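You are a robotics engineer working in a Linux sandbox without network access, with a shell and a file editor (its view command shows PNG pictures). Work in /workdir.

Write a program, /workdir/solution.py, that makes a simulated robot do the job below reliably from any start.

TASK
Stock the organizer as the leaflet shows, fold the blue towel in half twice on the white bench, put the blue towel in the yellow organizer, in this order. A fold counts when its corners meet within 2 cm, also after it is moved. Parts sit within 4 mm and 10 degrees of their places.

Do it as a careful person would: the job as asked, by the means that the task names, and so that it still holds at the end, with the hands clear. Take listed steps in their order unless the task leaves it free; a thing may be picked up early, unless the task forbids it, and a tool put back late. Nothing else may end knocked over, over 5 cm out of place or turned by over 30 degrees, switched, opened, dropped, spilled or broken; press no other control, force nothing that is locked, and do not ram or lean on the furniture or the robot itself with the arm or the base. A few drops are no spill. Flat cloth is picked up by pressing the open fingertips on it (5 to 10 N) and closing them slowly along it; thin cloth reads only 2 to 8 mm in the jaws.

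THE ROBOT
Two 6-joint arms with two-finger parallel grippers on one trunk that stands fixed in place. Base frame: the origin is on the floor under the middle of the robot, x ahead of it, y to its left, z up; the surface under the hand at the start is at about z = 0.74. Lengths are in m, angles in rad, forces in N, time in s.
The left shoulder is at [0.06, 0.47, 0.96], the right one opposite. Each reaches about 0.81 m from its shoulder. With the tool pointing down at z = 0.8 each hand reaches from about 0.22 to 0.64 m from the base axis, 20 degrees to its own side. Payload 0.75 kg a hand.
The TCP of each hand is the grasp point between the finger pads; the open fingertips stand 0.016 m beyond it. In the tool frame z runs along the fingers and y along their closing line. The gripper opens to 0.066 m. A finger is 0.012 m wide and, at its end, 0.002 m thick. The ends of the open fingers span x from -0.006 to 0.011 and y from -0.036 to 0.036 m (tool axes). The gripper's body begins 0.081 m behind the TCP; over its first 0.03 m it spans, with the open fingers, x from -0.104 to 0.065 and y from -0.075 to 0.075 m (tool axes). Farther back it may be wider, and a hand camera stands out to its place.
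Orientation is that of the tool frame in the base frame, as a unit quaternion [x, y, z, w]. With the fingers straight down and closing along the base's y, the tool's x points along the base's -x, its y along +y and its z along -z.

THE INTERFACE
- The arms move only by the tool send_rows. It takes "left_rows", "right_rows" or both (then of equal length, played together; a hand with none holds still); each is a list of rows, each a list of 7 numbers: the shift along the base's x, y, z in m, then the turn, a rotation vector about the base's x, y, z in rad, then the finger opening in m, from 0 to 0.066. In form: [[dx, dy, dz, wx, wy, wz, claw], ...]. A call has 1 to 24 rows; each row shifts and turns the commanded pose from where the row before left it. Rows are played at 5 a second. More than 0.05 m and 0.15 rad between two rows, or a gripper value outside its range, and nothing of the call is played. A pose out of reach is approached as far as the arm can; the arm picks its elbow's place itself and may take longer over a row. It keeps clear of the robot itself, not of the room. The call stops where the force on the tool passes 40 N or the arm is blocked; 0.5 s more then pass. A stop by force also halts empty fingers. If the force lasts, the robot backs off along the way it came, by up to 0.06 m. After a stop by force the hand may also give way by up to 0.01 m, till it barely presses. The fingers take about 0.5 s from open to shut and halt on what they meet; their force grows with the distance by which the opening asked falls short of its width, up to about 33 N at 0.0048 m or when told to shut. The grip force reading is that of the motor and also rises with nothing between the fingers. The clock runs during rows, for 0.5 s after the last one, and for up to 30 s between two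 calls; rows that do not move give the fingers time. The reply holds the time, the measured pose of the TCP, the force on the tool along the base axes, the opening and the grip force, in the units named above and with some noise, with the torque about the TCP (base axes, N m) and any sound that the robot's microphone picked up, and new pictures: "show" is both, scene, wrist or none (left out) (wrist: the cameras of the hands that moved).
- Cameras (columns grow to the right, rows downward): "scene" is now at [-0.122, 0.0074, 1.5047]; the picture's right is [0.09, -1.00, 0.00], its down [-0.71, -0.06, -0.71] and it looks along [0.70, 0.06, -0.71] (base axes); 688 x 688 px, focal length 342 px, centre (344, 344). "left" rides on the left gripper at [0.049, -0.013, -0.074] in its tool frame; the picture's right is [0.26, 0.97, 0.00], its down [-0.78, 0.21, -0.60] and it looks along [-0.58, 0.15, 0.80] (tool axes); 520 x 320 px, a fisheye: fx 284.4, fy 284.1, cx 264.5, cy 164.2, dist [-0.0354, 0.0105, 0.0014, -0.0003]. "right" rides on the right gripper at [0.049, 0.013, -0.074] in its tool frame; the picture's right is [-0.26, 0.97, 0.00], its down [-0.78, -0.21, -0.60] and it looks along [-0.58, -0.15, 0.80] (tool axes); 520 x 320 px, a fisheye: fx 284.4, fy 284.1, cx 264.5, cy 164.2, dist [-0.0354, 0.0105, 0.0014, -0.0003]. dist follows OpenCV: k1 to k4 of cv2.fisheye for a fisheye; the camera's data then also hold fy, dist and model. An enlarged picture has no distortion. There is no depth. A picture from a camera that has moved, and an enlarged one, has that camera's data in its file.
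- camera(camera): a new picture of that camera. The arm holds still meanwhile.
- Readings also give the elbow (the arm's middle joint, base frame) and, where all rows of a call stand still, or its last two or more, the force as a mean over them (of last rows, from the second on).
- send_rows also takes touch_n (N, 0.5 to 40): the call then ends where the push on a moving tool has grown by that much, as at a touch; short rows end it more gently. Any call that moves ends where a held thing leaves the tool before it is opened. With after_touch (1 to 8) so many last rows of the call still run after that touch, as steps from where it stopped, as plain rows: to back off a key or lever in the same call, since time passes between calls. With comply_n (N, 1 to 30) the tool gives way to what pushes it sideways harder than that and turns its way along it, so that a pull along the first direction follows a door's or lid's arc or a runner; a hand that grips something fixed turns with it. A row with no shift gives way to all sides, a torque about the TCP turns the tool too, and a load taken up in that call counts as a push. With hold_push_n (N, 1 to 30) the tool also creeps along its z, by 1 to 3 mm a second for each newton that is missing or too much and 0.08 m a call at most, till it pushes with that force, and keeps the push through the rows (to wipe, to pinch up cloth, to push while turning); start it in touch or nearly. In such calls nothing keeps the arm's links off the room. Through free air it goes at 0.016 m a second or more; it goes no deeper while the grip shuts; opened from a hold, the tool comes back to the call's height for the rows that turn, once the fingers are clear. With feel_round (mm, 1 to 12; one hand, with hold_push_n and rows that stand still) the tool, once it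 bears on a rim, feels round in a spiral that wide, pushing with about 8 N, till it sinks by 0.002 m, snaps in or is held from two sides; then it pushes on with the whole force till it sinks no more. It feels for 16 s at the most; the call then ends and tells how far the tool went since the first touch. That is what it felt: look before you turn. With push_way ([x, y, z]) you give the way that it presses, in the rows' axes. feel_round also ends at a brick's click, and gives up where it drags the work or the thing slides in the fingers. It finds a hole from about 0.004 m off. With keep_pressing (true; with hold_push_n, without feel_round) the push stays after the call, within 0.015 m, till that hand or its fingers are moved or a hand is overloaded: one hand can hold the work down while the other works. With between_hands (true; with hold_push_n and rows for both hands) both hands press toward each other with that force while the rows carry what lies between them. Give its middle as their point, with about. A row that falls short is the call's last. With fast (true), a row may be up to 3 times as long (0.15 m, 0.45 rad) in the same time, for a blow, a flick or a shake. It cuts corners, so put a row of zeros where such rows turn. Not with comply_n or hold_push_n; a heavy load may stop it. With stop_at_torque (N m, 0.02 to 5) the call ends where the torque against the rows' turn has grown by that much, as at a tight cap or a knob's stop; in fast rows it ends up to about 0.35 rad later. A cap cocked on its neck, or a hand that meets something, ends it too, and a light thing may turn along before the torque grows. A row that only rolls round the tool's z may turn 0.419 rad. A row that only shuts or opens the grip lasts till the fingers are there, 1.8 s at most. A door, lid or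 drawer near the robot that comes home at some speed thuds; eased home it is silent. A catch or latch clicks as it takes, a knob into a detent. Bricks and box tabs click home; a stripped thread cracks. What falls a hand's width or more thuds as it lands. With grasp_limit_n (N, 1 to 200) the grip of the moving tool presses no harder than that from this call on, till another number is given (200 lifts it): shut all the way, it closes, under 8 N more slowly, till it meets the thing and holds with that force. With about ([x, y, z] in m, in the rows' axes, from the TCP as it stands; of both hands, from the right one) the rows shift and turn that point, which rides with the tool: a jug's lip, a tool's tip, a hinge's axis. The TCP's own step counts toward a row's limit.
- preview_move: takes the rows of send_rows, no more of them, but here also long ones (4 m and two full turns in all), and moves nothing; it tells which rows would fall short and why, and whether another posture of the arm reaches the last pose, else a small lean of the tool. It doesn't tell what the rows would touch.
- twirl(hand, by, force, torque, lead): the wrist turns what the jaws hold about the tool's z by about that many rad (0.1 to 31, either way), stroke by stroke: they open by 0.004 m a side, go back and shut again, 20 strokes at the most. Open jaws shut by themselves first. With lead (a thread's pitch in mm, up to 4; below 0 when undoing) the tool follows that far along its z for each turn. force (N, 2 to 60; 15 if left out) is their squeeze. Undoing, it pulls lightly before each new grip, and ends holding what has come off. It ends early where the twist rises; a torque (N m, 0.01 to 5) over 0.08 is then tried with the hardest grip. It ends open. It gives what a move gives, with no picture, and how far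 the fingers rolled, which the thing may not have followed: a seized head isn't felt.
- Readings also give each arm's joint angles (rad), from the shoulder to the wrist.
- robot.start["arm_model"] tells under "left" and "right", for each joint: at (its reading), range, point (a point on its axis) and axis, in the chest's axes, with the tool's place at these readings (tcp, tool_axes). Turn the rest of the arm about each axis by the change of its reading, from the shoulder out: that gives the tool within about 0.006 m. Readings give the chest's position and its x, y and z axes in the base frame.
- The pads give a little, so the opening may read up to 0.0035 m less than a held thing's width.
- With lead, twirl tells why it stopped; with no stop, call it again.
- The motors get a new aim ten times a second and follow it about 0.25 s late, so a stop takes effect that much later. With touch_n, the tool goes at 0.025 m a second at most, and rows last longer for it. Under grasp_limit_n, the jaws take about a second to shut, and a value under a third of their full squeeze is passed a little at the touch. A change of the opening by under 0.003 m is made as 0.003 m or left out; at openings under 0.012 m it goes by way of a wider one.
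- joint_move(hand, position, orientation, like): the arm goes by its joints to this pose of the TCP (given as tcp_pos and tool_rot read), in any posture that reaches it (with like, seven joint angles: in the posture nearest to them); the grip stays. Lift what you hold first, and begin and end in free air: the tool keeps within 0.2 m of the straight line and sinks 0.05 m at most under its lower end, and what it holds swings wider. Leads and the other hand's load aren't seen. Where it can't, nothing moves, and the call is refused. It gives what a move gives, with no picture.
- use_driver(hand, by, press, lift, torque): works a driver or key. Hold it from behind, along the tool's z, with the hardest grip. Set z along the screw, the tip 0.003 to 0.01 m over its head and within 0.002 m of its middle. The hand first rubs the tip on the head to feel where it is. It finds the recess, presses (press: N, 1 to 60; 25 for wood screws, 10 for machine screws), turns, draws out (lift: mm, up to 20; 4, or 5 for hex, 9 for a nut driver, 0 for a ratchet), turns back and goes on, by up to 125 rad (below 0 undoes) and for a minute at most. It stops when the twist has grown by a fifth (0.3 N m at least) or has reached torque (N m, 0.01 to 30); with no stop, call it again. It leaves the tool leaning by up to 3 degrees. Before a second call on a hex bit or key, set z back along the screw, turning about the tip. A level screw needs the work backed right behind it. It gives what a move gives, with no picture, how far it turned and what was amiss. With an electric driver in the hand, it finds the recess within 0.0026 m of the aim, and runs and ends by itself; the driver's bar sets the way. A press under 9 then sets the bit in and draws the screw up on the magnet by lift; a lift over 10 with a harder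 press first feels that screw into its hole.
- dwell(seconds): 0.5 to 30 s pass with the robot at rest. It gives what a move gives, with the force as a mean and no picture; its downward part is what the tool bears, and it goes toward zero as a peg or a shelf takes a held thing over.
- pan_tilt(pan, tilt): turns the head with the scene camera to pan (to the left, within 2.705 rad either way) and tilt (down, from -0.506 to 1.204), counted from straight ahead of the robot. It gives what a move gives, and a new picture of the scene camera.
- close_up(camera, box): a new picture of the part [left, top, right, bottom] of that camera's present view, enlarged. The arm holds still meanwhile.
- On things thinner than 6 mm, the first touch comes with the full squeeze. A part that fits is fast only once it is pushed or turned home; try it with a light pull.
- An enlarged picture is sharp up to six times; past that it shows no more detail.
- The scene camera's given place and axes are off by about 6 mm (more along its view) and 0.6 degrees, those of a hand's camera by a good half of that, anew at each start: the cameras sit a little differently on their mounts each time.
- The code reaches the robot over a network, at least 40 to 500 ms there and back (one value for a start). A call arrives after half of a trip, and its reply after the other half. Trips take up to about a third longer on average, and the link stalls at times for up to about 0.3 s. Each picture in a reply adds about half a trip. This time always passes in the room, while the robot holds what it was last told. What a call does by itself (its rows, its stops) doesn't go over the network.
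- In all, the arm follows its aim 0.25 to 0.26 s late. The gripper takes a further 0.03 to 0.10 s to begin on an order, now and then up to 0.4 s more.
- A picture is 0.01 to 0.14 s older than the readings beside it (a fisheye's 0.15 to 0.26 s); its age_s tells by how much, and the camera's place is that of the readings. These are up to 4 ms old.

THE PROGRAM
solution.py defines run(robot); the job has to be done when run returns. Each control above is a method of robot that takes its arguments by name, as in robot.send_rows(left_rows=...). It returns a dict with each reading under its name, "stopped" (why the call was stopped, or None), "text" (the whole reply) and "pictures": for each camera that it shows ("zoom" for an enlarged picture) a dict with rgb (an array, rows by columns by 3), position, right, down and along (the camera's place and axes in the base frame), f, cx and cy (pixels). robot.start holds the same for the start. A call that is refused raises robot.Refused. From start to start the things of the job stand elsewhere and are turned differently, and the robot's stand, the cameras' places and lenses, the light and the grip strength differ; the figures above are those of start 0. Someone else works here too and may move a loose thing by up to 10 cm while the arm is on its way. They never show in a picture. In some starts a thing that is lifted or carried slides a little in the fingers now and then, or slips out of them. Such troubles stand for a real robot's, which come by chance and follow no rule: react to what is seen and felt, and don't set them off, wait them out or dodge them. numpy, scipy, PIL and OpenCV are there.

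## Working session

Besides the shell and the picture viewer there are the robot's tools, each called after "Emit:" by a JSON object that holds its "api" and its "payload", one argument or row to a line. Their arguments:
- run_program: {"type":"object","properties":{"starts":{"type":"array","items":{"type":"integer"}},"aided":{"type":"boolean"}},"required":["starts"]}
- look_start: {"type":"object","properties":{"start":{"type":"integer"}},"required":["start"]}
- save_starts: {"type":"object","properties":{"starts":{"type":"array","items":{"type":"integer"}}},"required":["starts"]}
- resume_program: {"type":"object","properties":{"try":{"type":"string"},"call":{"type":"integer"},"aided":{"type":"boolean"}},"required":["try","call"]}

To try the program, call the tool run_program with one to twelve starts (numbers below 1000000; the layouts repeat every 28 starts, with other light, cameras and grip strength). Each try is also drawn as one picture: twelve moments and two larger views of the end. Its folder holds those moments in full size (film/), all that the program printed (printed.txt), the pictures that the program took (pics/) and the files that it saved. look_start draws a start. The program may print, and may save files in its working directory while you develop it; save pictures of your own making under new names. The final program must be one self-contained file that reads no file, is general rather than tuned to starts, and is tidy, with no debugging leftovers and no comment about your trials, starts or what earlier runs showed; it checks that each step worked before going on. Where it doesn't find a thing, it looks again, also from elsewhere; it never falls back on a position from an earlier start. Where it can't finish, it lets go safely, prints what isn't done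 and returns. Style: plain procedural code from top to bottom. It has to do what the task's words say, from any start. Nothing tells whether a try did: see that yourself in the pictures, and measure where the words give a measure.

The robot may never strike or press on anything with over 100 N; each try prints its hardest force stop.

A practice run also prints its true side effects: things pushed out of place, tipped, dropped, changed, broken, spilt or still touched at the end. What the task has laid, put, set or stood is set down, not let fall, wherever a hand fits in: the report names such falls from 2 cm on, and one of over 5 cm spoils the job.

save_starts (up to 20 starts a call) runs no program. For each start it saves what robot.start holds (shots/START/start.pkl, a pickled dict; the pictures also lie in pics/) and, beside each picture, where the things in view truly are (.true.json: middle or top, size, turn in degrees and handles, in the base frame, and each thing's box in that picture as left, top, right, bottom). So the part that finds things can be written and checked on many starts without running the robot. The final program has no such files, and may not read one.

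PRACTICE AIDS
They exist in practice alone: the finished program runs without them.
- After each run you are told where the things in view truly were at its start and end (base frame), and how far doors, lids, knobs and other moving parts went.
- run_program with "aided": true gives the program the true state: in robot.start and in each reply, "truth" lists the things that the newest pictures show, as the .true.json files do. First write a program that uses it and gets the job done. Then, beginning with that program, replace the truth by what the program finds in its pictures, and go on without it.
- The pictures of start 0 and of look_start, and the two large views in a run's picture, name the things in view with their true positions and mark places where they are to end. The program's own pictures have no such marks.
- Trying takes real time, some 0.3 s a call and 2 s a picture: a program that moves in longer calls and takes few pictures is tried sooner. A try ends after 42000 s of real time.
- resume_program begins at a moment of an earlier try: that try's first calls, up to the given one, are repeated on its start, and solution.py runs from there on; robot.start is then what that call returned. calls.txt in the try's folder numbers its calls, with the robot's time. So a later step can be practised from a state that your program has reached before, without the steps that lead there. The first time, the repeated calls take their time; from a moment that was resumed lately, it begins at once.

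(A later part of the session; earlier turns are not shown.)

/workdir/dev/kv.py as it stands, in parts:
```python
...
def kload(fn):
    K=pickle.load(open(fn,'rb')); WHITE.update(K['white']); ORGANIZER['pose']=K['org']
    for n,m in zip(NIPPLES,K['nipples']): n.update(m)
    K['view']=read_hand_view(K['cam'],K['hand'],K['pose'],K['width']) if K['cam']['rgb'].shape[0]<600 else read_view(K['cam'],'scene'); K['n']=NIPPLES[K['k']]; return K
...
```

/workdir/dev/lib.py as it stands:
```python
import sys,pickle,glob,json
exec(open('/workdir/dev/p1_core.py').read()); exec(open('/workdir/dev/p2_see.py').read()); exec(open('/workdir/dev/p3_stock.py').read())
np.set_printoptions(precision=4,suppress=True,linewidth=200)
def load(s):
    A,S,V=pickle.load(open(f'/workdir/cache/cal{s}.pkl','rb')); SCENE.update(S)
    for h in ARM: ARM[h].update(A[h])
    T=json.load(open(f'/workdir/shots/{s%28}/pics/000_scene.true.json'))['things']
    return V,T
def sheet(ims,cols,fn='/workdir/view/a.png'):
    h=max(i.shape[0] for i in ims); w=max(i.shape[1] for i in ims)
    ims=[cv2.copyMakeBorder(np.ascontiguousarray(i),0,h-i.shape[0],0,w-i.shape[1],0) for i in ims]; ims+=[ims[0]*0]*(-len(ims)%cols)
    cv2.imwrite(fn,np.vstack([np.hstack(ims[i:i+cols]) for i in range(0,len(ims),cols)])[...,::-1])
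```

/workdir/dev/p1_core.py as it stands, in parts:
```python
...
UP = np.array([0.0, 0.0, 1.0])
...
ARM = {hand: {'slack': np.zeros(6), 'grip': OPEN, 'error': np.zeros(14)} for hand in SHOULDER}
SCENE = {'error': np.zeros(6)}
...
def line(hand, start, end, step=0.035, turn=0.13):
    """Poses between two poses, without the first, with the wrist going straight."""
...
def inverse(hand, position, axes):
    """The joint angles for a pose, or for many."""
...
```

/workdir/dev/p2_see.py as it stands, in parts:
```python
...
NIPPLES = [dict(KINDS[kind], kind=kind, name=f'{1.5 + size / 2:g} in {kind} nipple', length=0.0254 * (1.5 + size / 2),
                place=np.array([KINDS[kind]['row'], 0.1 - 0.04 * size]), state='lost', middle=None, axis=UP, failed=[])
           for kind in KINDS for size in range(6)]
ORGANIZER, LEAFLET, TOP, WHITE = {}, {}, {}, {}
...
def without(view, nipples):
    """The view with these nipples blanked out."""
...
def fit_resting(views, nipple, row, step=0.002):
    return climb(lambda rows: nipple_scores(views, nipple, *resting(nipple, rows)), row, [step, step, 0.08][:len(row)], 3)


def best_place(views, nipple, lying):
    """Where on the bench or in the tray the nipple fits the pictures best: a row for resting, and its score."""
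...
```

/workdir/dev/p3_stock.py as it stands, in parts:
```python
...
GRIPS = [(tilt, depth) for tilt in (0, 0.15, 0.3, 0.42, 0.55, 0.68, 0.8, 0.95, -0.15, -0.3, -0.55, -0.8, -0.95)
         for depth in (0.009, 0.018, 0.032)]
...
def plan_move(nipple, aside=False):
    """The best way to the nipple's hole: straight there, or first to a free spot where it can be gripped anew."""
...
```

View /workdir/view/b.png

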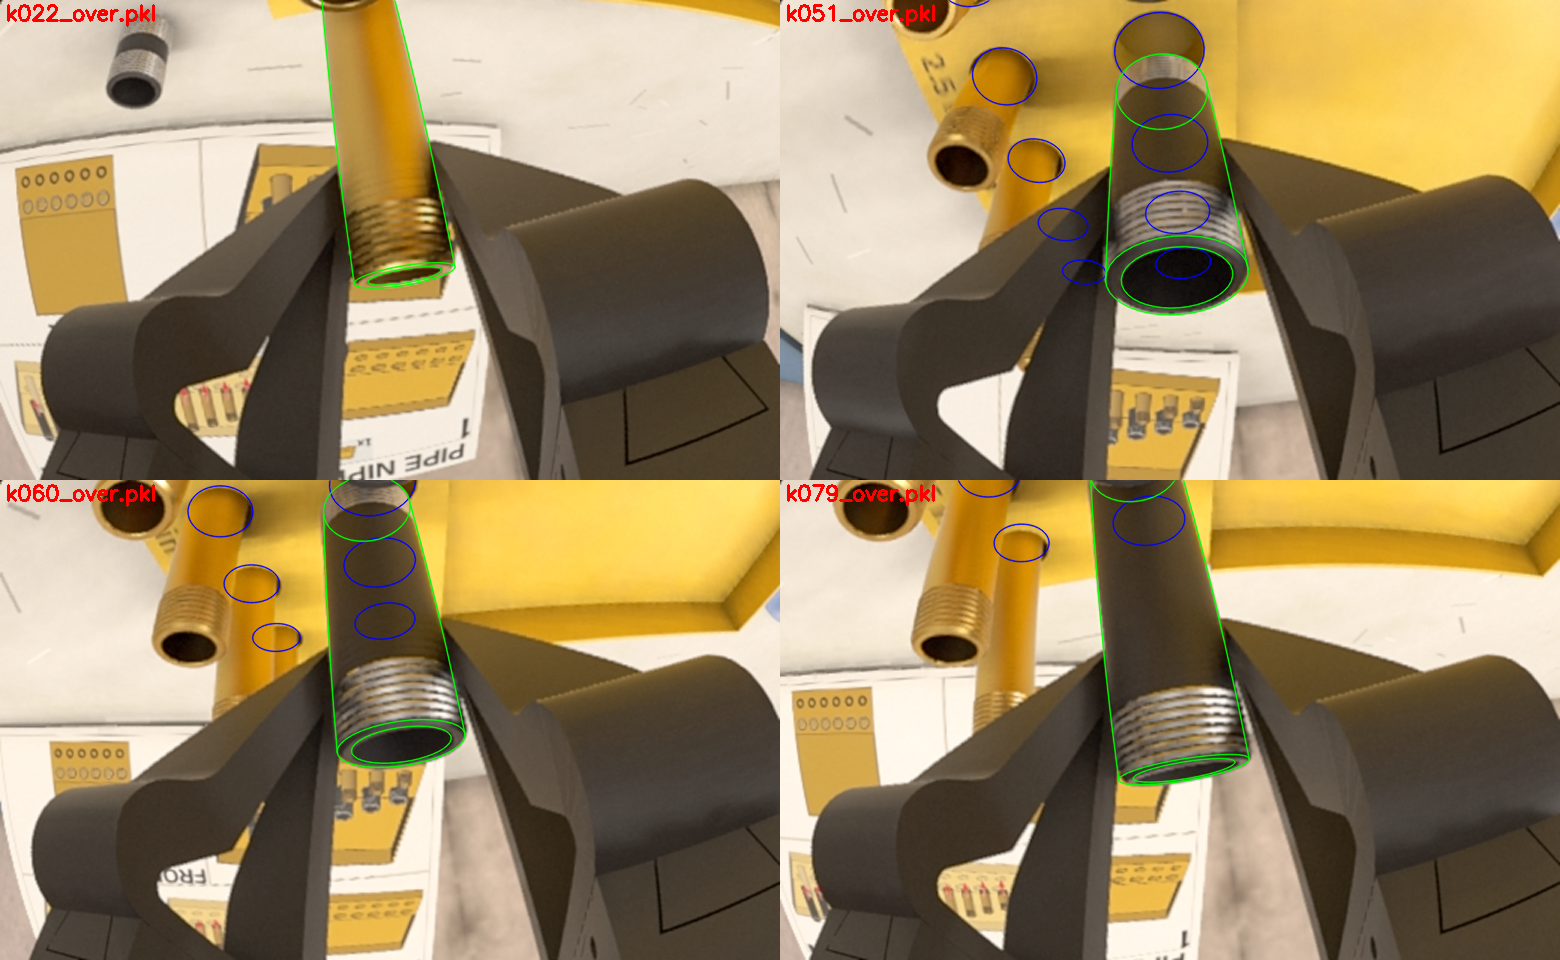

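View /workdir/view/a.png

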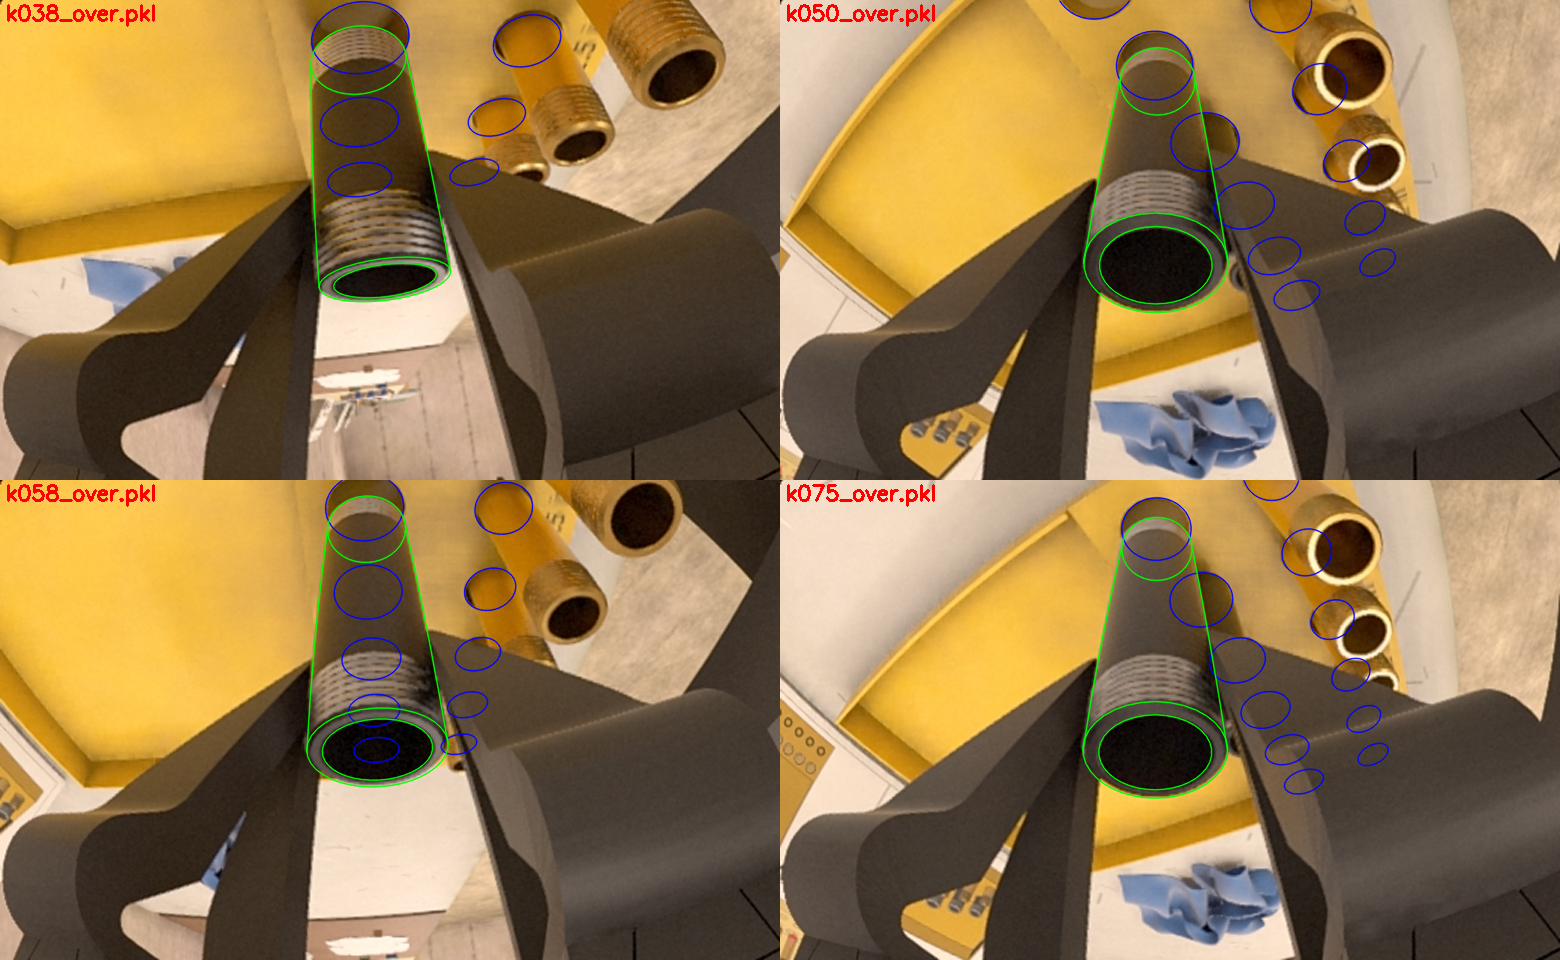

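```bash
cd /workdir; awk '$0 ~ /t ?=? ?(59[0-9]|60[0-9]|61[0-9])\./' runs/022_start9/calls.txt | cut -c1-220 | head -30; head -3 runs/022_start9/calls.txt | cut -c1-300; for s in 4 3; do echo "=== $s"; grep -v "check\|sink\|aimed\|True\|False\| end \|over c" runs/022_start$s/log.txt | cut -c1-150 | sed -n 2,62p; done
```

```text
1 3.5 s send_rows
2 4.9 s pan_tilt
3 5.4 s close_up
=== 4
86 FOUND {'pose': array([ 0.4552, -0.1169,  0.2289])} {'pose': array([ 0.6976, -0.1605, -0.0785])}
86 TRUTH lo:4/0 lo:4/0 lo:4/0 lo:4/0 lo:4/0 lo:4/0 lo:4/0 lo:4/0 lo:4/0 lo:4/0 lo:5/0 lo:4/0
86 MOVE 1.5 in brass nipple right cost 1.3 (0, 0.009) hole
104   look 1.51 [2.1, 0.0] back [45]
111     shut w 0.0197 [-0.8, -0.2, 0.5]
127 MOVE 2 in brass nipple right cost 0.2 (0, 0.018) hole
133   look 1.79 [1.0, -1.5] back [45]
140     shut w 0.0198 [-1.5, -0.2, -2.7]
143 DROP
148 SEARCH
152 TRUTH se:3/0 lo:404/90 lo:3/0 lo:4/0 lo:4/0 lo:4/0 lo:4/0 lo:4/0 lo:4/0 lo:4/0 lo:5/0 lo:4/0
152 MOVE 2 in brass nipple right cost 6.5 (0.8, 0.018) [ 0.358  -0.318   0.7654]
170   look 0.92 [8.7, 5.9, 430.0] back [45]
170 SEARCH
175 TRUTH se:3/0 lo:335/90 lo:3/0 lo:4/0 lo:4/0 lo:4/0 lo:4/0 lo:4/0 lo:4/0 lo:4/0 lo:5/0 lo:4/0
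175 MOVE 2.5 in brass nipple right cost 0.0 (0, 0.018) hole
185   look 1.61 [1.0, 0.1] back [45]
194     shut w 0.02 [0.9, -0.5, -0.8]
222 MOVE 3 in brass nipple right cost 0.1 (0, 0.018) hole
226   look 1.77 [1.6, 0.1] back [45]
239     shut w 0.02 [2.0, -0.2, -0.6]
254 MOVE 3.5 in brass nipple right cost 0.1 (0, 0.018) hole
259   look 1.46 [1.4, -0.1] back [45]
267     shut w 0.0201 [-0.0, -0.5, -1.1]
285 MOVE 4 in brass nipple right cost 0.1 (0, 0.018) hole
290   look 1.77 [1.3, 0.5] back [45]
297     shut w 0.0201 [0.2, -0.0, -0.2]
324 MOVE 1.5 in black nipple right cost 3.4 (0, 0.018) [ 0.518  -0.35    0.7591]
337   look 1.60 [1.1, 1.4] back [45]
344     shut w 0.0251 [-0.1, -0.5, -8.4]
351     stood [0.2, 1.5, 1.9]
355 MOVE 1.5 in black nipple right cost 3.4 (0, 0.018) [ 0.422  -0.382   0.7591]
366   look 1.59 [-0.1, -0.3] back [45]
377     shut w 0.0251 [0.2, 0.4, 2.6]
382     stood [3.7, 1.1, 2.1]
386 MOVE 1.5 in black nipple right cost 3.4 (0, 0.018) [ 0.518  -0.35    0.7591]
397   look 1.63 [0.4, -0.2] back [45]
409     shut w 0.0251 [-0.5, 1.3, 1.5]
415     stood [0.2, 0.8, 2.2]
417 MOVE 1.5 in black nipple right cost 3.4 (0, 0.018) [ 0.422  -0.382   0.7591]
429   look 1.58 [-0.1, -0.2] back [45]
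438     shut w 0.0251 [-0.1, 0.1, -1.8]
443     stood [-0.6, -0.9, -0.3]
447 MOVE 1.5 in black nipple right cost 3.4 (0, 0.018) [ 0.422  -0.478   0.7591]
458   look 1.62 [-0.1, -0.1] back [45]
468     shut w 0.0251 [-0.2, 0.3, 1.3]
474     stood [3.8, -0.6, 1.4]
478 MOVE 3 in black nipple right cost 2.1 (0, 0.018) [ 0.518  -0.478   0.7781]
495   look 1.66 [1.3, 0.2] back [45]
504     shut w 0.0254 [-0.7, -0.4, -1.3]
510     stood [0.6, -1.0, 1.4]
513 MOVE 3 in black nipple right cost 2.1 (0, 0.018) [ 0.614  -0.478   0.7781]
528   look 1.63 [-0.4, 0.1] back [45]
537     shut w 0.0254 [-1.3, -0.3, 1.6]
543     stood [1.0, 0.3, 1.8]
547 MOVE 3 in black nipple right cost 2.1 (0, 0.018) [ 0.518  -0.478   0.7781]
562   look 1.60 [-0.5, -0.1] back [45]
568     shut w 0.0254 [0.2, -0.1, 1.6]
574     stood [1.3, 3.0, 1.5]
577 MOVE 3 in black nipple right cost 2.1 (0, 0.018) [ 0.614  -0.478   0.7781]
592   look 1.61 [-0.8, 0.5] back [45]
=== 3
77 FOUND {'pose': array([ 0.4583,  0.024 , -0.1197])} {'pose': array([ 0.7012, -0.1379, -0.1484])}
77 TRUTH lo:6/0 lo:7/0 lo:5/0 lo:6/0 lo:6/0 lo:6/0 lo:5/0 lo:5/0 lo:5/0 lo:6/0 lo:5/0 lo:5/0
77 MOVE 1.5 in brass nipple right cost 4.4 (0.42, 0.009) hole
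101   look 0.44 [6.0, -7.9] back [75]
101 SEARCH
105 TRUTH lo:6/0 lo:7/0 lo:5/0 lo:6/0 lo:6/0 lo:6/0 lo:5/0 lo:5/0 lo:5/0 lo:6/0 lo:5/0 lo:5/0
105 MOVE 1.5 in brass nipple right cost 4.4 (0.42, 0.009) hole
120   look 0.41 [3.3, -8.6] back [85]
120 SEARCH
125 TRUTH lo:6/0 lo:7/0 lo:5/0 lo:6/0 lo:6/0 lo:6/0 lo:5/0 lo:5/0 lo:5/0 lo:6/0 lo:5/0 lo:5/0
125 MOVE 1.5 in brass nipple right cost 4.4 (0.42, 0.009) hole
139   look 0.43 [4.1, -10.6] back [85]
139 SEARCH
144 TRUTH lo:6/0 lo:7/0 lo:5/0 lo:6/0 lo:6/0 lo:6/0 lo:5/0 lo:5/0 lo:5/0 lo:6/0 lo:5/0 lo:5/0
144 MOVE 1.5 in brass nipple right cost 4.4 (0.42, 0.009) hole
156   look 0.43 [1.6, -9.7] back [85]
156 SEARCH
161 TRUTH lo:5/0 lo:7/0 lo:5/0 lo:6/0 lo:6/0 lo:6/0 lo:5/0 lo:5/0 lo:5/0 lo:6/0 lo:5/0 lo:5/0
161 MOVE 1.5 in brass nipple right cost 4.4 (0.42, 0.009) hole
176   look 0.43 [5.8, -8.6] back [85]
176 SEARCH
180 TRUTH lo:6/0 lo:7/0 lo:5/0 lo:6/0 lo:6/0 lo:6/0 lo:5/0 lo:5/0 lo:5/0 lo:6/0 lo:5/0 lo:5/0
180 MOVE 1.5 in brass nipple right cost 4.4 (0.42, 0.009) hole
195   look 0.41 [7.5, -8.1] back [85]
195 SEARCH
200 TRUTH lo:6/0 lo:7/0 lo:5/0 lo:6/0 lo:6/0 lo:6/0 lo:5/0 lo:5/0 lo:5/0 lo:6/0 lo:5/0 lo:5/0
200 MOVE 1.5 in brass nipple right cost 4.4 (0.42, 0.009) hole
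215   look 0.42 [3.4, -9.9] back [85]
215 SEARCH
220 TRUTH lo:5/0 lo:7/0 lo:5/0 lo:6/0 lo:6/0 lo:6/0 lo:5/0 lo:5/0 lo:5/0 lo:6/0 lo:5/0 lo:5/0
220 MOVE 1.5 in brass nipple right cost 4.4 (0.42, 0.009) hole
234   look 0.40 [2.3, -9.3] back [85]
234 SEARCH
239 TRUTH lo:6/0 lo:7/0 lo:5/0 lo:6/0 lo:6/0 lo:6/0 lo:5/0 lo:5/0 lo:5/0 lo:6/0 lo:5/0 lo:5/0
239 MOVE 1.5 in brass nipple right cost 4.4 (0.42, 0.009) hole
254   look 0.46 [3.0, -7.4] back [85]
254 SEARCH
258 TRUTH lo:5/0 lo:7/0 lo:5/0 lo:6/0 lo:6/0 lo:6/0 lo:5/0 lo:5/0 lo:5/0 lo:6/0 lo:5/0 lo:5/0
258 MOVE 1.5 in brass nipple right cost 4.4 (0.42, 0.009) hole
272   look 0.48 [5.6, -7.6] back [85]
272 SEARCH
277 TRUTH lo:6/0 lo:7/0 lo:5/0 lo:6/0 lo:6/0 lo:6/0 lo:5/0 lo:5/0 lo:5/0 lo:6/0 lo:5/0 lo:5/0
277 MOVE 1.5 in brass nipple right cost 4.4 (0.42, 0.009) hole
292   look 0.49 [6.0, -7.1] back [85]
292 SEARCH
297 TRUTH lo:6/0 lo:7/0 lo:5/0 lo:6/0 lo:6/0 lo:6/0 lo:5/0 lo:5/0 lo:5/0 lo:6/0 lo:5/0 lo:5/0
297 MOVE 1.5 in brass nipple right cost 4.4 (0.42, 0.009) hole
312   look 0.51 [4.4, -7.4] back [85]
312 SEARCH
316 TRUTH lo:5/0 lo:7/0 lo:5/0 lo:6/0 lo:6/0 lo:6/0 lo:5/0 lo:5/0 lo:5/0 lo:6/0 lo:5/0 lo:5/0
316 MOVE 1.5 in brass nipple right cost 4.4 (0.42, 0.009) hole
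332   look 0.43 [1.5, -9.5] back [85]
332 SEARCH
336 TRUTH lo:5/0 lo:7/0 lo:5/0 lo:6/0 lo:6/0 lo:6/0 lo:5/0 lo:5/0 lo:5/0 lo:6/0 lo:5/0 lo:5/0
336 MOVE 1.5 in brass nipple right cost 4.4 (0.42, 0.009) hole
351   look 0.42 [3.8, -8.7] back [85]
351 SEARCH
355 TRUTH lo:6/0 lo:7/0 lo:5/0 lo:6/0 lo:6/0 lo:6/0 lo:5/0 lo:5/0 lo:5/0 lo:6/0 lo:5/0 lo:5/0
355 MOVE 1.5 in brass nipple right cost 4.4 (0.42, 0.009) hole
370   look 0.42 [5.1, -8.9] back [85]
370 SEARCH
```

```bash
cd /workdir; ls runs/022_start4/k0{04,05,06,07}* ; ls runs/022_start9/k04[3-8]*; python3 dev/kv.py 022_start3 0 1; cp view/a.png view/b.png; python3 dev/kv.py 022_start9 45 46 47 $(ls runs/022_start9/*final* | sed 's/.*k0*\([0-9]*\)_.*/\1/') ; cp view/a.png view/c.png; python3 dev/kv.py 022_start4 4 5 $(ls runs/022_start4/*final* | sed 's/.*k0*\([0-9]*\)_.*/\1/')
```

```text
runs/022_start4/k004_look.pkl
runs/022_start4/k005_look.pkl
runs/022_start4/k006_over.pkl
runs/022_start4/k007_over.pkl
runs/022_start9/k043_over.pkl
runs/022_start9/k044_over.pkl
runs/022_start9/k045_look.pkl
runs/022_start9/k046_over.pkl
runs/022_start9/k047_look.pkl
runs/022_start9/k048_look.pkl
```

View /workdir/view/b.png

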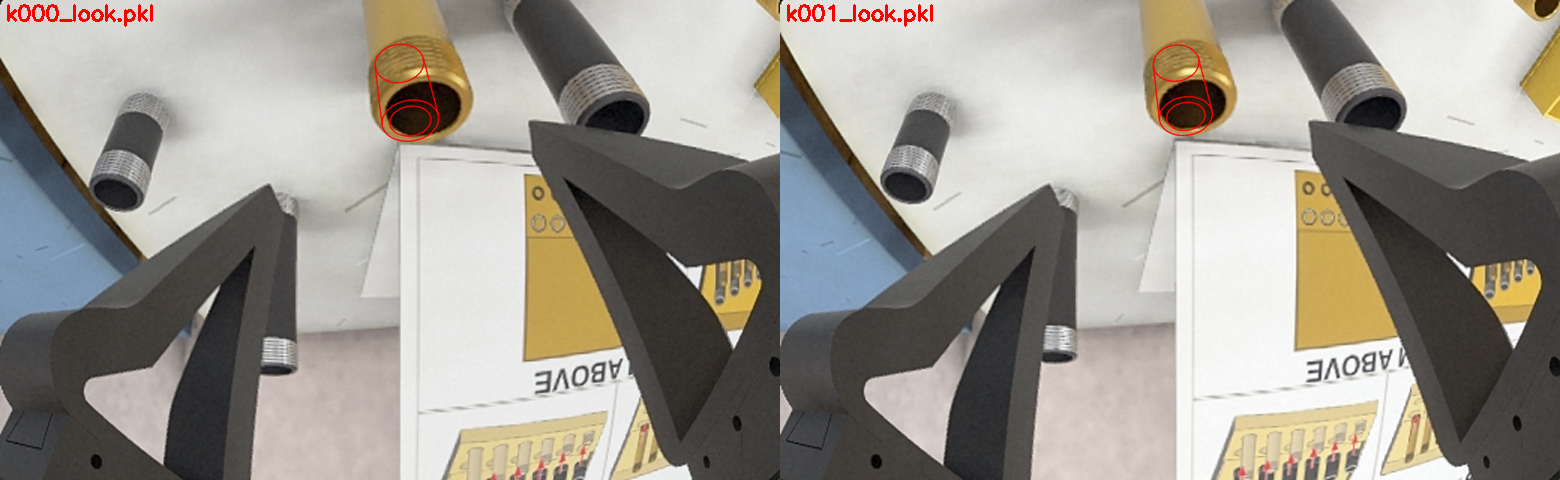

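View /workdir/view/c.png

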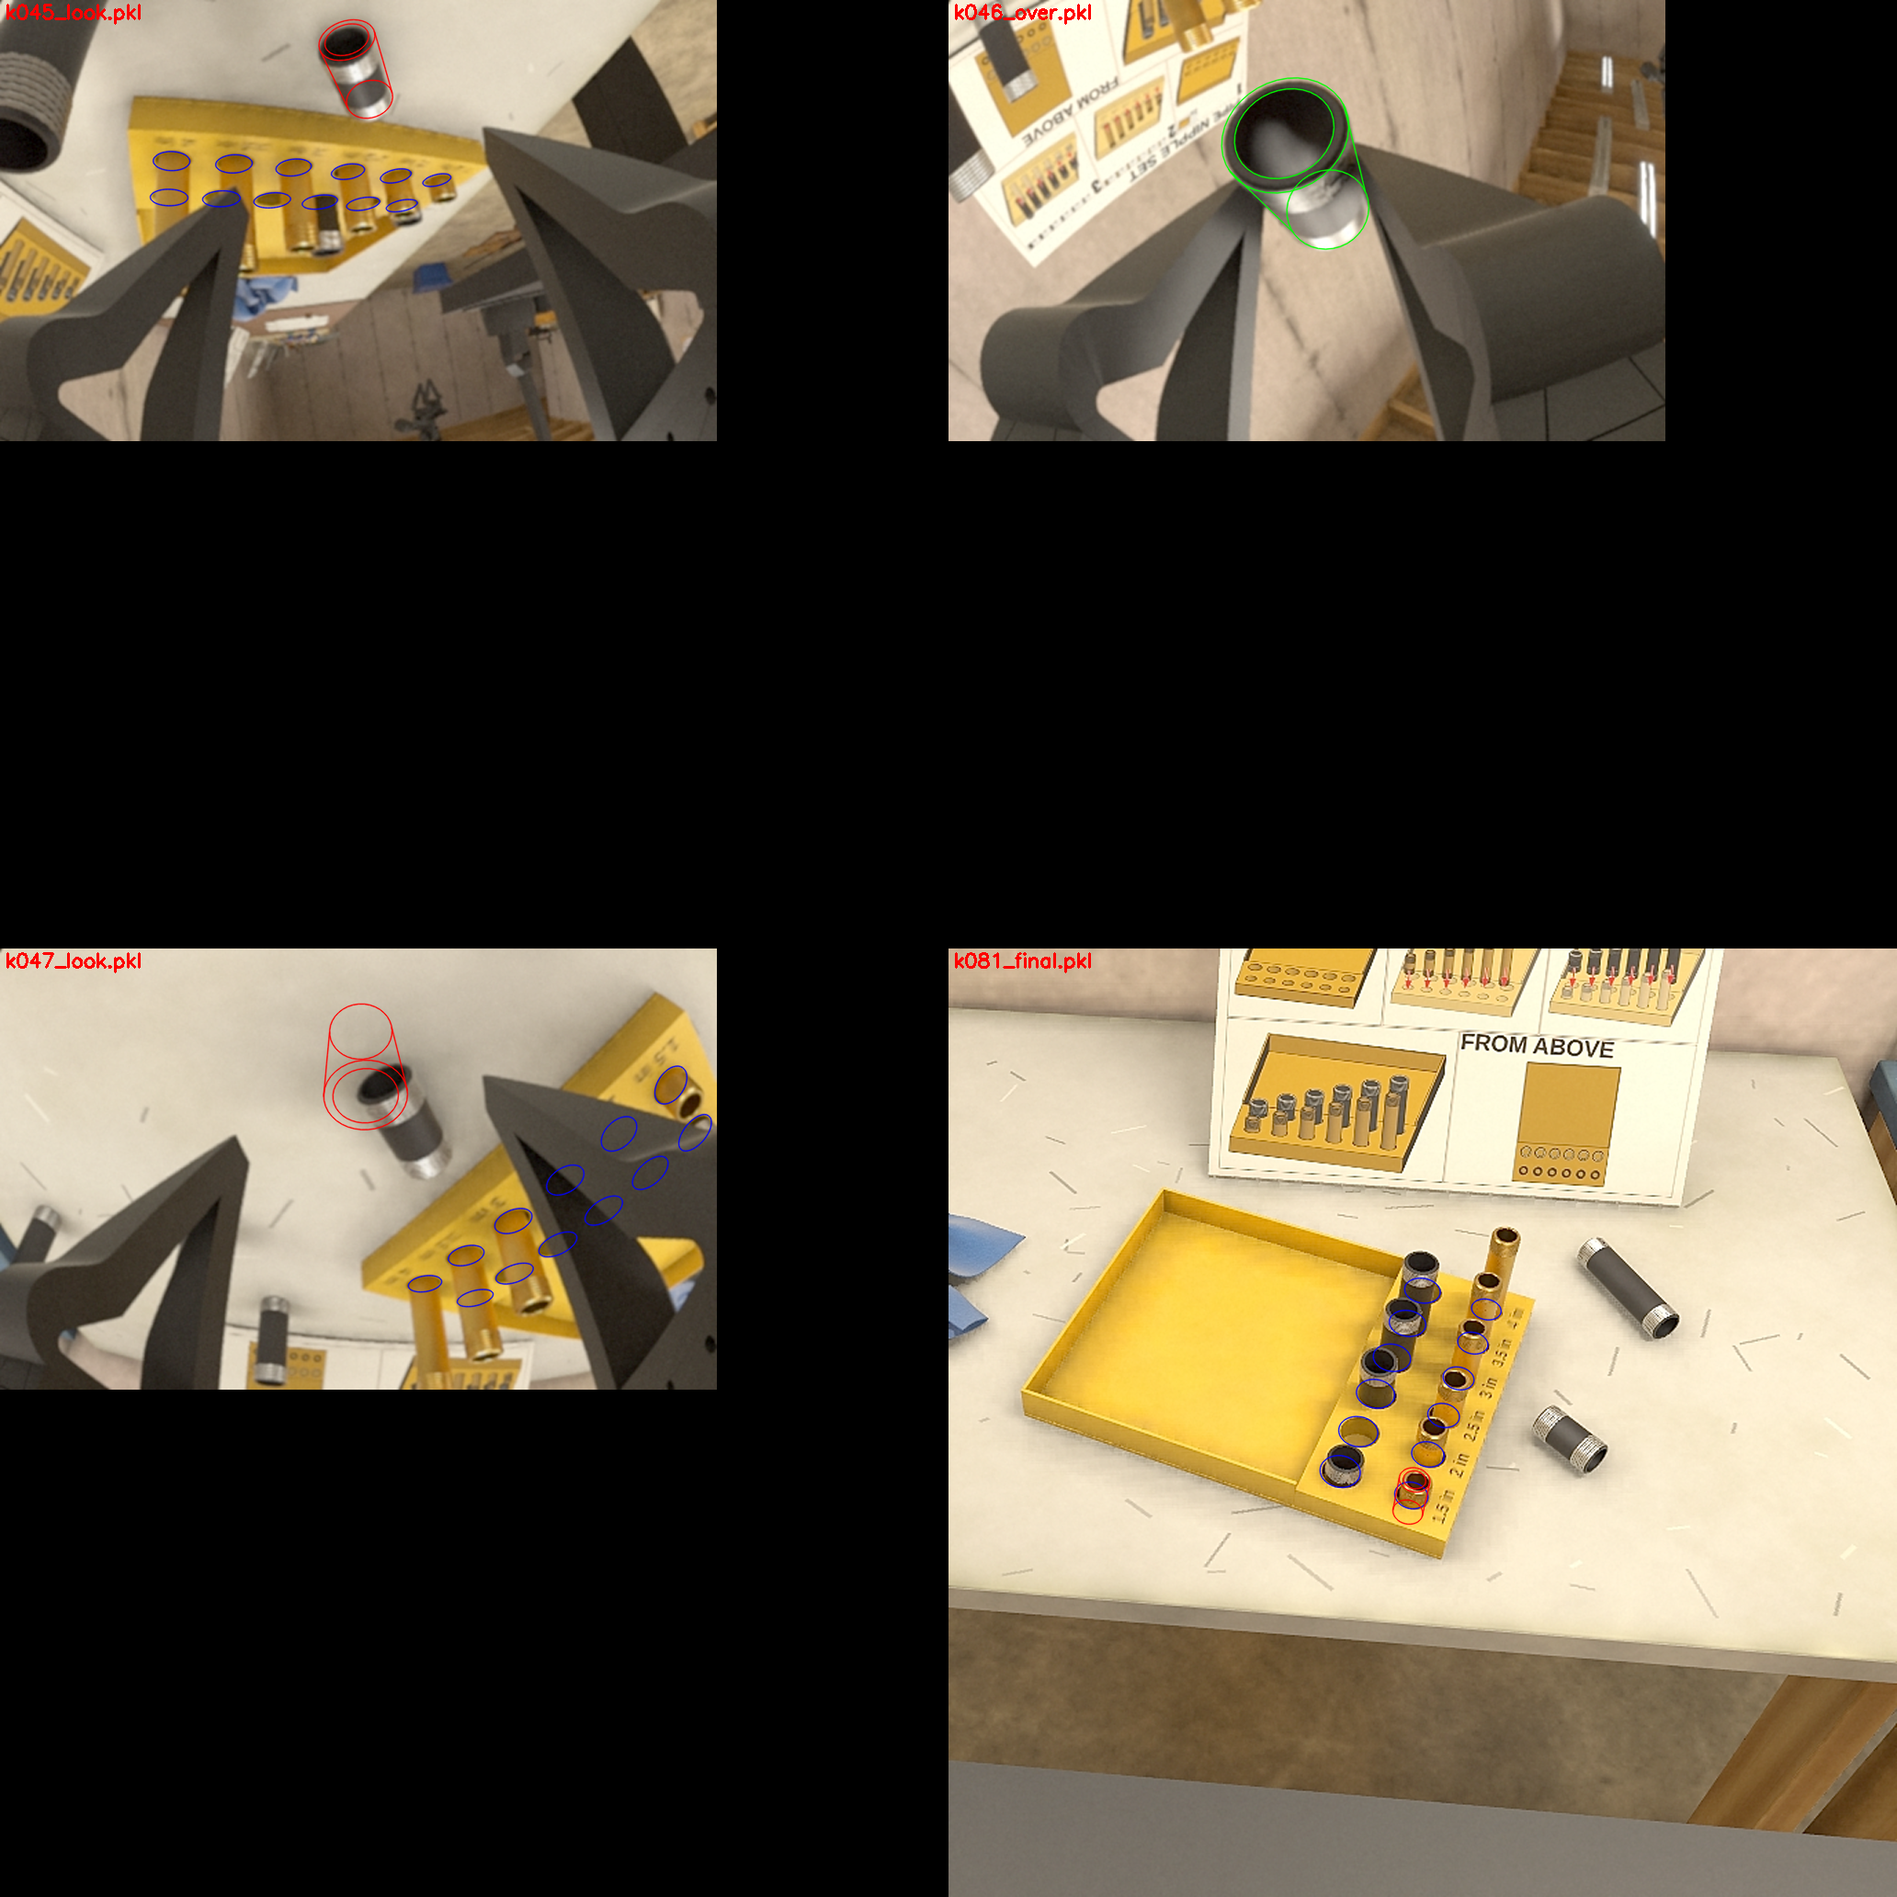

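View /workdir/view/a.png

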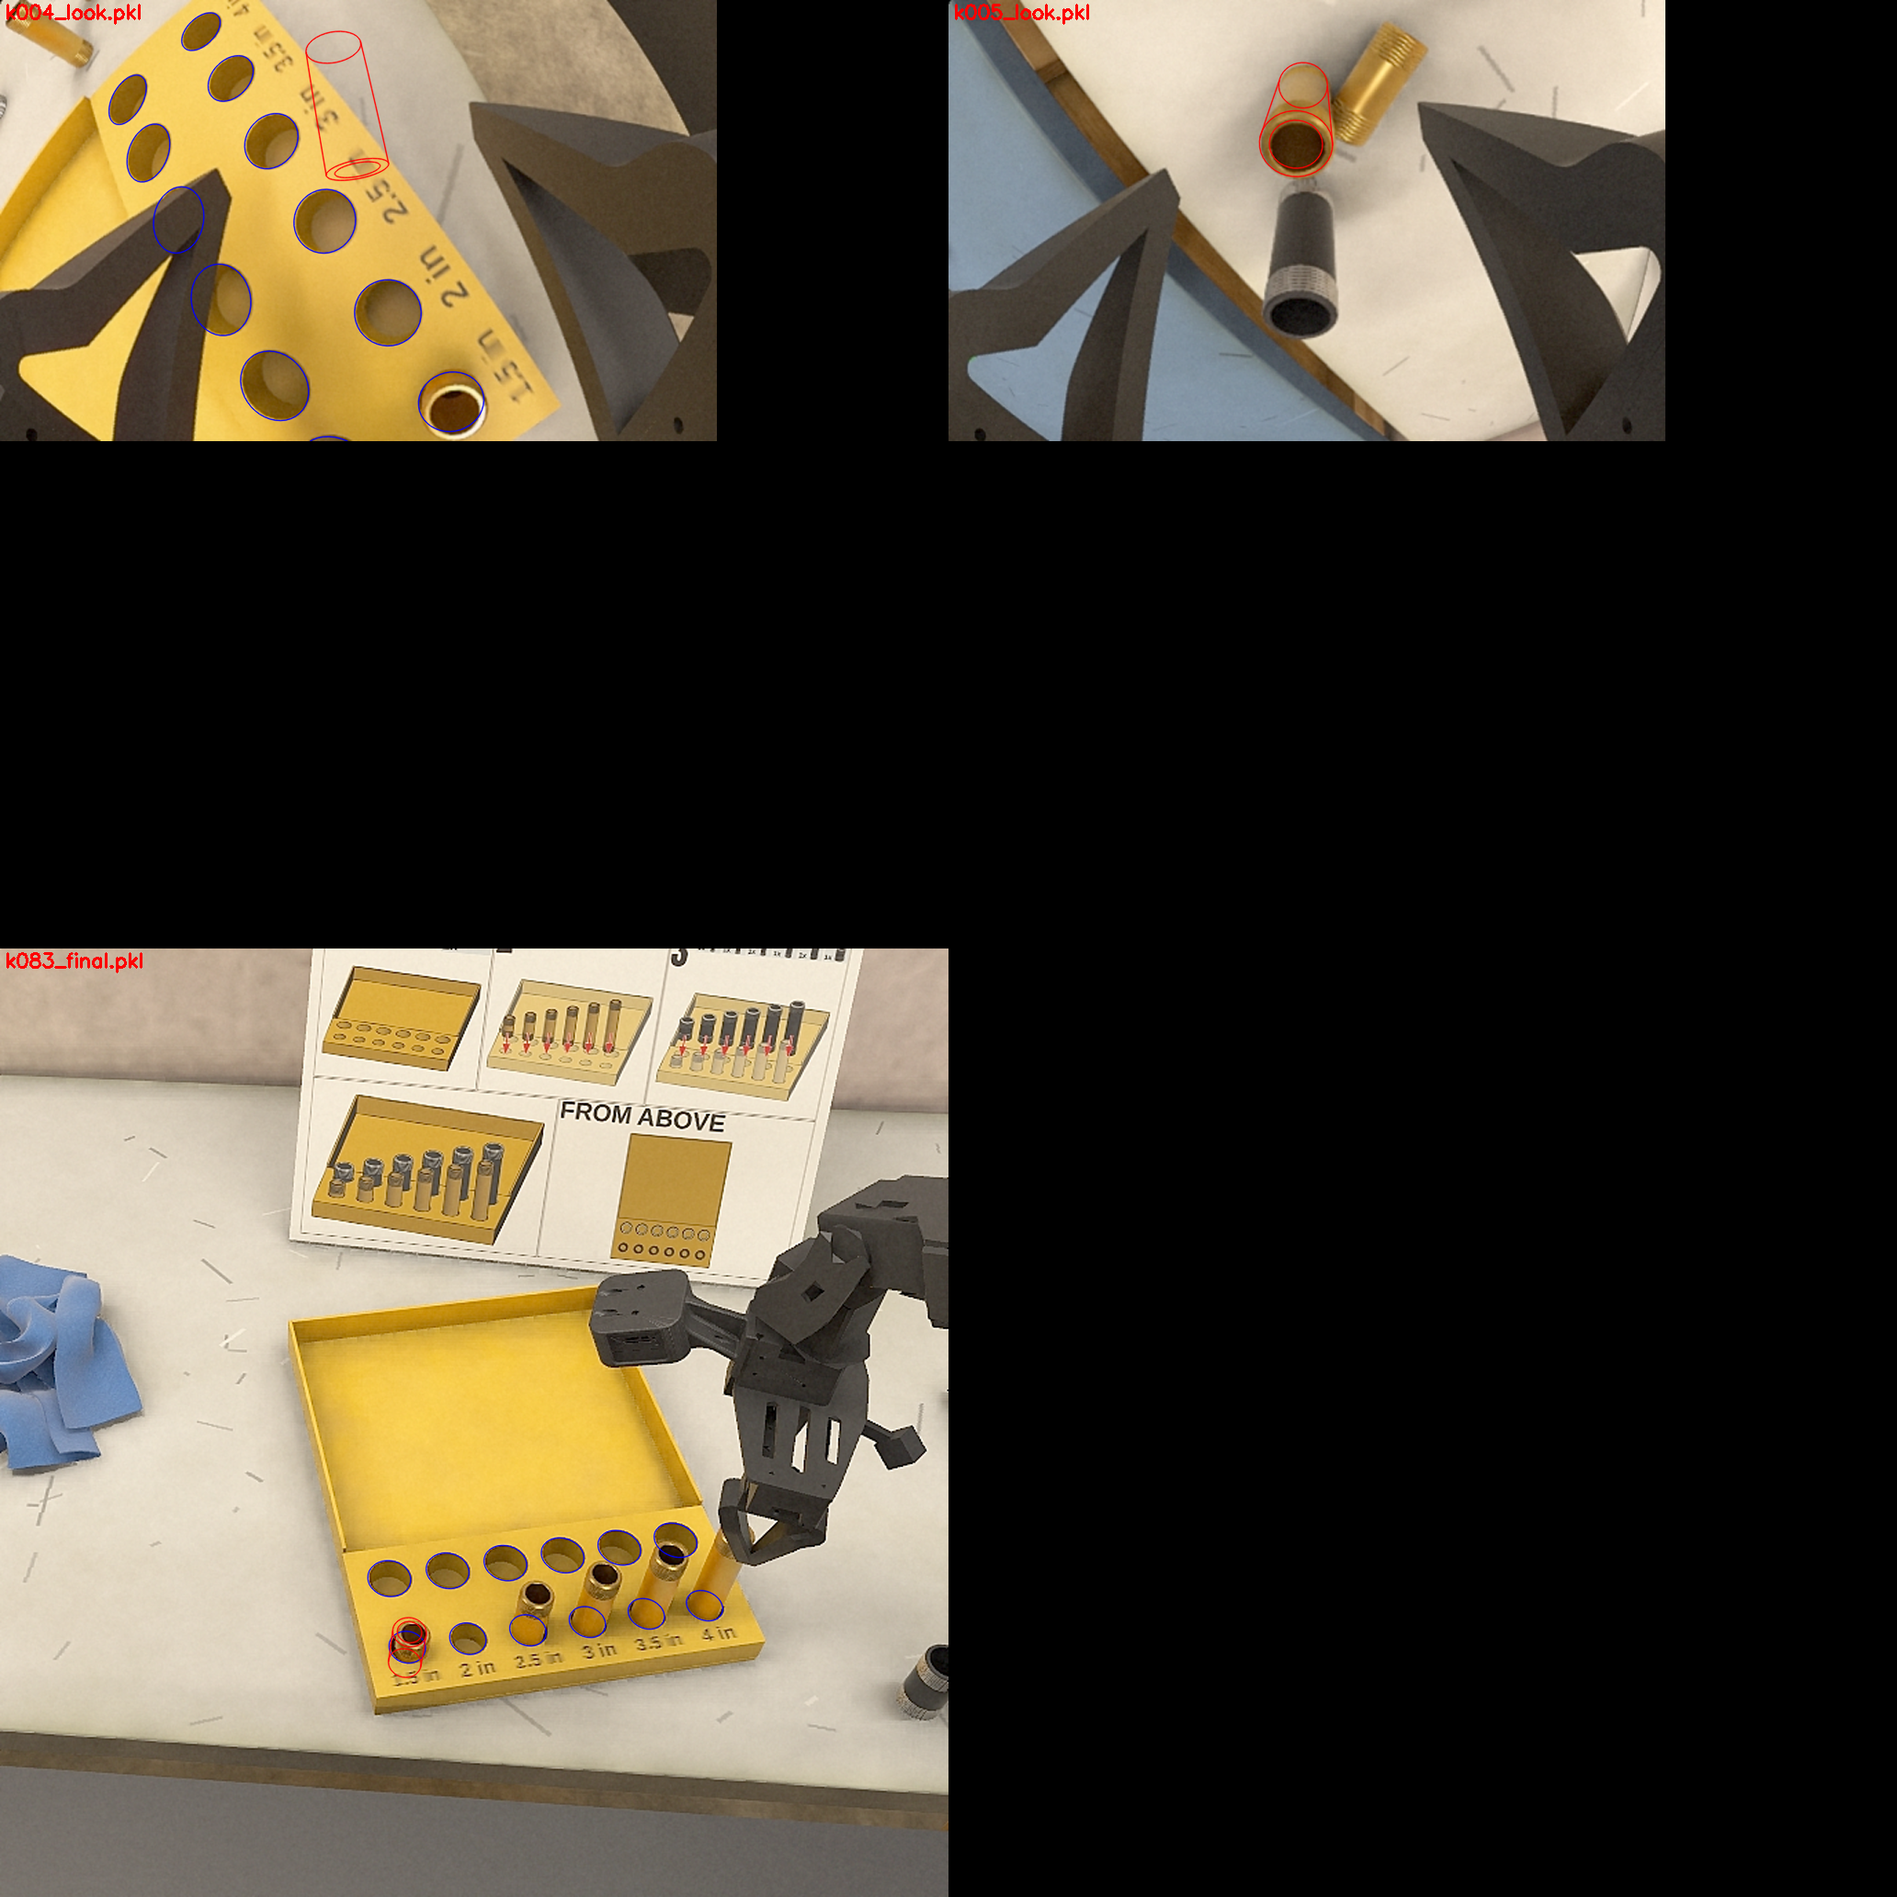

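```bash
cd /workdir; cat > dev/v11.py <<'E'
exec(open('/workdir/dev/kv.py').read().split("if __name__")[0])
exec(open('/workdir/dev/p4_towel.py').read())
log=print; mm=lambda v,d=0:np.round(np.array(v)*1e3,d)
def state(r):
    A,S,N,O,L,T,W=pickle.load(open(f'/workdir/runs/{r}/state.pkl','rb'))
    for h in ARM: ARM[h].update(A[h])
    SCENE.update(S); LEAFLET.update(L); TOP.update(T); WHITE.update(W)
state('022_start9'); K=kload('/workdir/runs/022_start9/k045_look.pkl'); n=K['n']
plan=plan_move(n); print(plan['cost'],GRIPS[plan['grip']],plan['middle'])
print('pick',inverse('right',*plan['pick']),'put',inverse('right',*plan['put']))
for p in line('right',plan['pick'],plan['put'],0.04): print(inverse('right',p[0]+0.05*UP,p[1]))
K=kload('/workdir/runs/022_start9/k046_over.pkl'); print('got',inverse('right',*K['pose']))
for j in pickle.load(open('/workdir/shots/0/start.pkl','rb'))['arm_model']['right']['joints']: print(j['range'])
for r in ('022_start9','022_start4'):
    state(r); K=kload(glob.glob(f'/workdir/runs/{r}/k*_final.pkl')[0]); print([m['state'][:2] for m in NIPPLES])
    for t in K['truth']:
        if 'nipple' in t['name'] and t['tilt']>10:
            m=[m for m in NIPPLES if t['name'].startswith(m['kind']) and abs(t['size'][2]-m['length'])<0.003][0]; m['state']='lost'
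            V=[without(K['view'],NIPPLES)]
            print(m['name'],t['centre'],best_place(V,m,True),best_place(V,m,False),max((fit_resting(V,m,np.r_[t['centre'][:2],a],0.004) for a in np.arange(0,3.1,0.3)),key=lambda f:f[1]))
E
python3 dev/v11.py; grep check runs/022_start8/log.txt | tail -26 | awk '{printf "%s ", $NF}'
```

```text
7.836074000992299 (-0.95, 0.018) [ 0.39   -0.382   0.7654]
pick [ 0.2858  0.9196  1.2473  0.686   1.1516 -2.0192] put [ 0.261   0.9603  1.2998 -0.0007  1.8315 -0.0006]
[ 0.2845  0.8226  1.2575  0.5932  1.1427 -1.8558]
[ 0.2831  0.8239  1.262   0.5108  1.0754 -1.7396]
[ 0.2818  0.8253  1.2664  0.4167  1.0249 -1.6094]
[ 0.2804  0.8267  1.2708  0.314   0.9934 -1.4679]
[ 0.2791  0.8281  1.2751  0.2077  0.9825 -1.32  ]
[ 0.2777  0.8296  1.2794  0.1043  0.9923 -1.1716]
[ 0.2763  0.8311  1.2836  0.0099  1.0217 -1.0284]
[ 0.2749  0.8327  1.2877 -0.0707  1.0685 -0.8948]
[ 0.2736  0.8343  1.2918 -0.135   1.1298 -0.7727]
[ 0.2722  0.8359  1.2958 -0.182   1.2026 -0.6623]
[ 0.2708  0.8376  1.2997 -0.2119  1.2839 -0.5626]
[ 0.2694  0.8394  1.3036 -0.2255  1.3714 -0.4718]
[ 0.268   0.8411  1.3074 -0.2237  1.4628 -0.3879]
[ 0.2666  0.8429  1.3112 -0.2073  1.5561 -0.3087]
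[ 0.2652  0.8448  1.3149 -0.1768  1.6496 -0.2323]
[ 0.2638  0.8466  1.3185 -0.1322  1.7417 -0.1567]
[ 0.2624  0.8486  1.3221 -0.0736  1.8309 -0.08  ]
[ 0.261   0.8505  1.3256 -0.0007  1.9155 -0.0007]
got [ 0.2804  0.6422  2.2728  2.5382  1.4076 -2.9875]
0.47 1.00 1.00 0.99 0.99 1.00 1.00 1.00 1.00 1.00 1.00 1.00 1.00 1.00 0.99 0.99 1.00 1.00 1.00 1.00 1.00 1.00 1.00 Traceback (most recent call last):
  File "/workdir/dev/v11.py", line 13, in <module>
    for j in pickle.load(open('/workdir/shots/0/start.pkl','rb'))['arm_model']['right']['joints']: print(j['range'])
             ~~~~~~~~~~~~~~~~~~~~~~~~~~~~~~~~~~~~~~~~~~~~~~~~~~~~~~~~~~~~~~~~~~~~~~~~~~^^^^^^^^^^
KeyError: 'joints'
```

```bash
cd /workdir; sed -i '/arm_model/d; /^state(.022_start9.); K=/d; /^plan=/d; /^print(.pick/d; /^for p in line/d; /k046/d' dev/v11.py; python3 dev/v11.py;  grep check runs/022_start8/log.txt | head -14
```

```text
['se', 'se', 'se', 'se', 'se', 'se', 'se', 'lo', 'se', 'se', 'se', 'lo']
2 in black nipple [0.505, -0.212, 0.753] (array([ 0.6475, -0.282 ,  0.5   ]), np.float64(0.5101539451851815)) (array([0.584 , 0.2705]), np.float64(0.40052093344239026)) (array([ 0.503, -0.208,  0.68 ]), np.float64(0.5398387048841506))
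4 in black nipple [0.673, -0.275, 0.753] (array([ 0.67, -0.27,  0.5 ]), np.float64(0.6321537756490622)) (array([0.579, 0.265]), np.float64(0.284498626656575)) (array([ 0.67, -0.27,  0.5 ]), np.float64(0.6321537756490623))
['se', 'lo', 'se', 'se', 'se', 'lo', 'lo', 'lo', 'lo', 'lo', 'lo', 'lo']
2 in brass nipple [0.492, -0.516, 0.75] (array([ 0.2865, -0.1055,  1.42  ]), np.float64(0.6065388576492448)) (array([ 0.302, -0.181]), np.float64(0.6174879533607641)) (array([ 0.492, -0.516,  0.   ]), np.float64(0.0))
3 in black nipple [0.538, -0.477, 0.753] (array([ 0.4225, -0.313 ,  1.96  ]), np.float64(0.4656002731439292)) (array([ 0.4235, -0.3175]), np.float64(0.4591056219479987)) (array([ 0.527, -0.464,  2.9  ]), np.float64(0.15749999999999997))
852    check 1.5 in brass nipple 0.47
852    check 2 in brass nipple 1.00
852    check 2.5 in brass nipple 1.00
852    check 3 in brass nipple 0.99
852    check 3.5 in brass nipple 0.99
852    check 4 in brass nipple 1.00
852    check 1.5 in black nipple 1.00
852    check 2 in black nipple 1.00
852    check 2.5 in black nipple 1.00
852    check 3 in black nipple 1.00
852    check 3.5 in black nipple 1.00
852    check 4 in black nipple 1.00
852    check 2 in brass nipple 1.00
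852    check 2.5 in brass nipple 1.00
```

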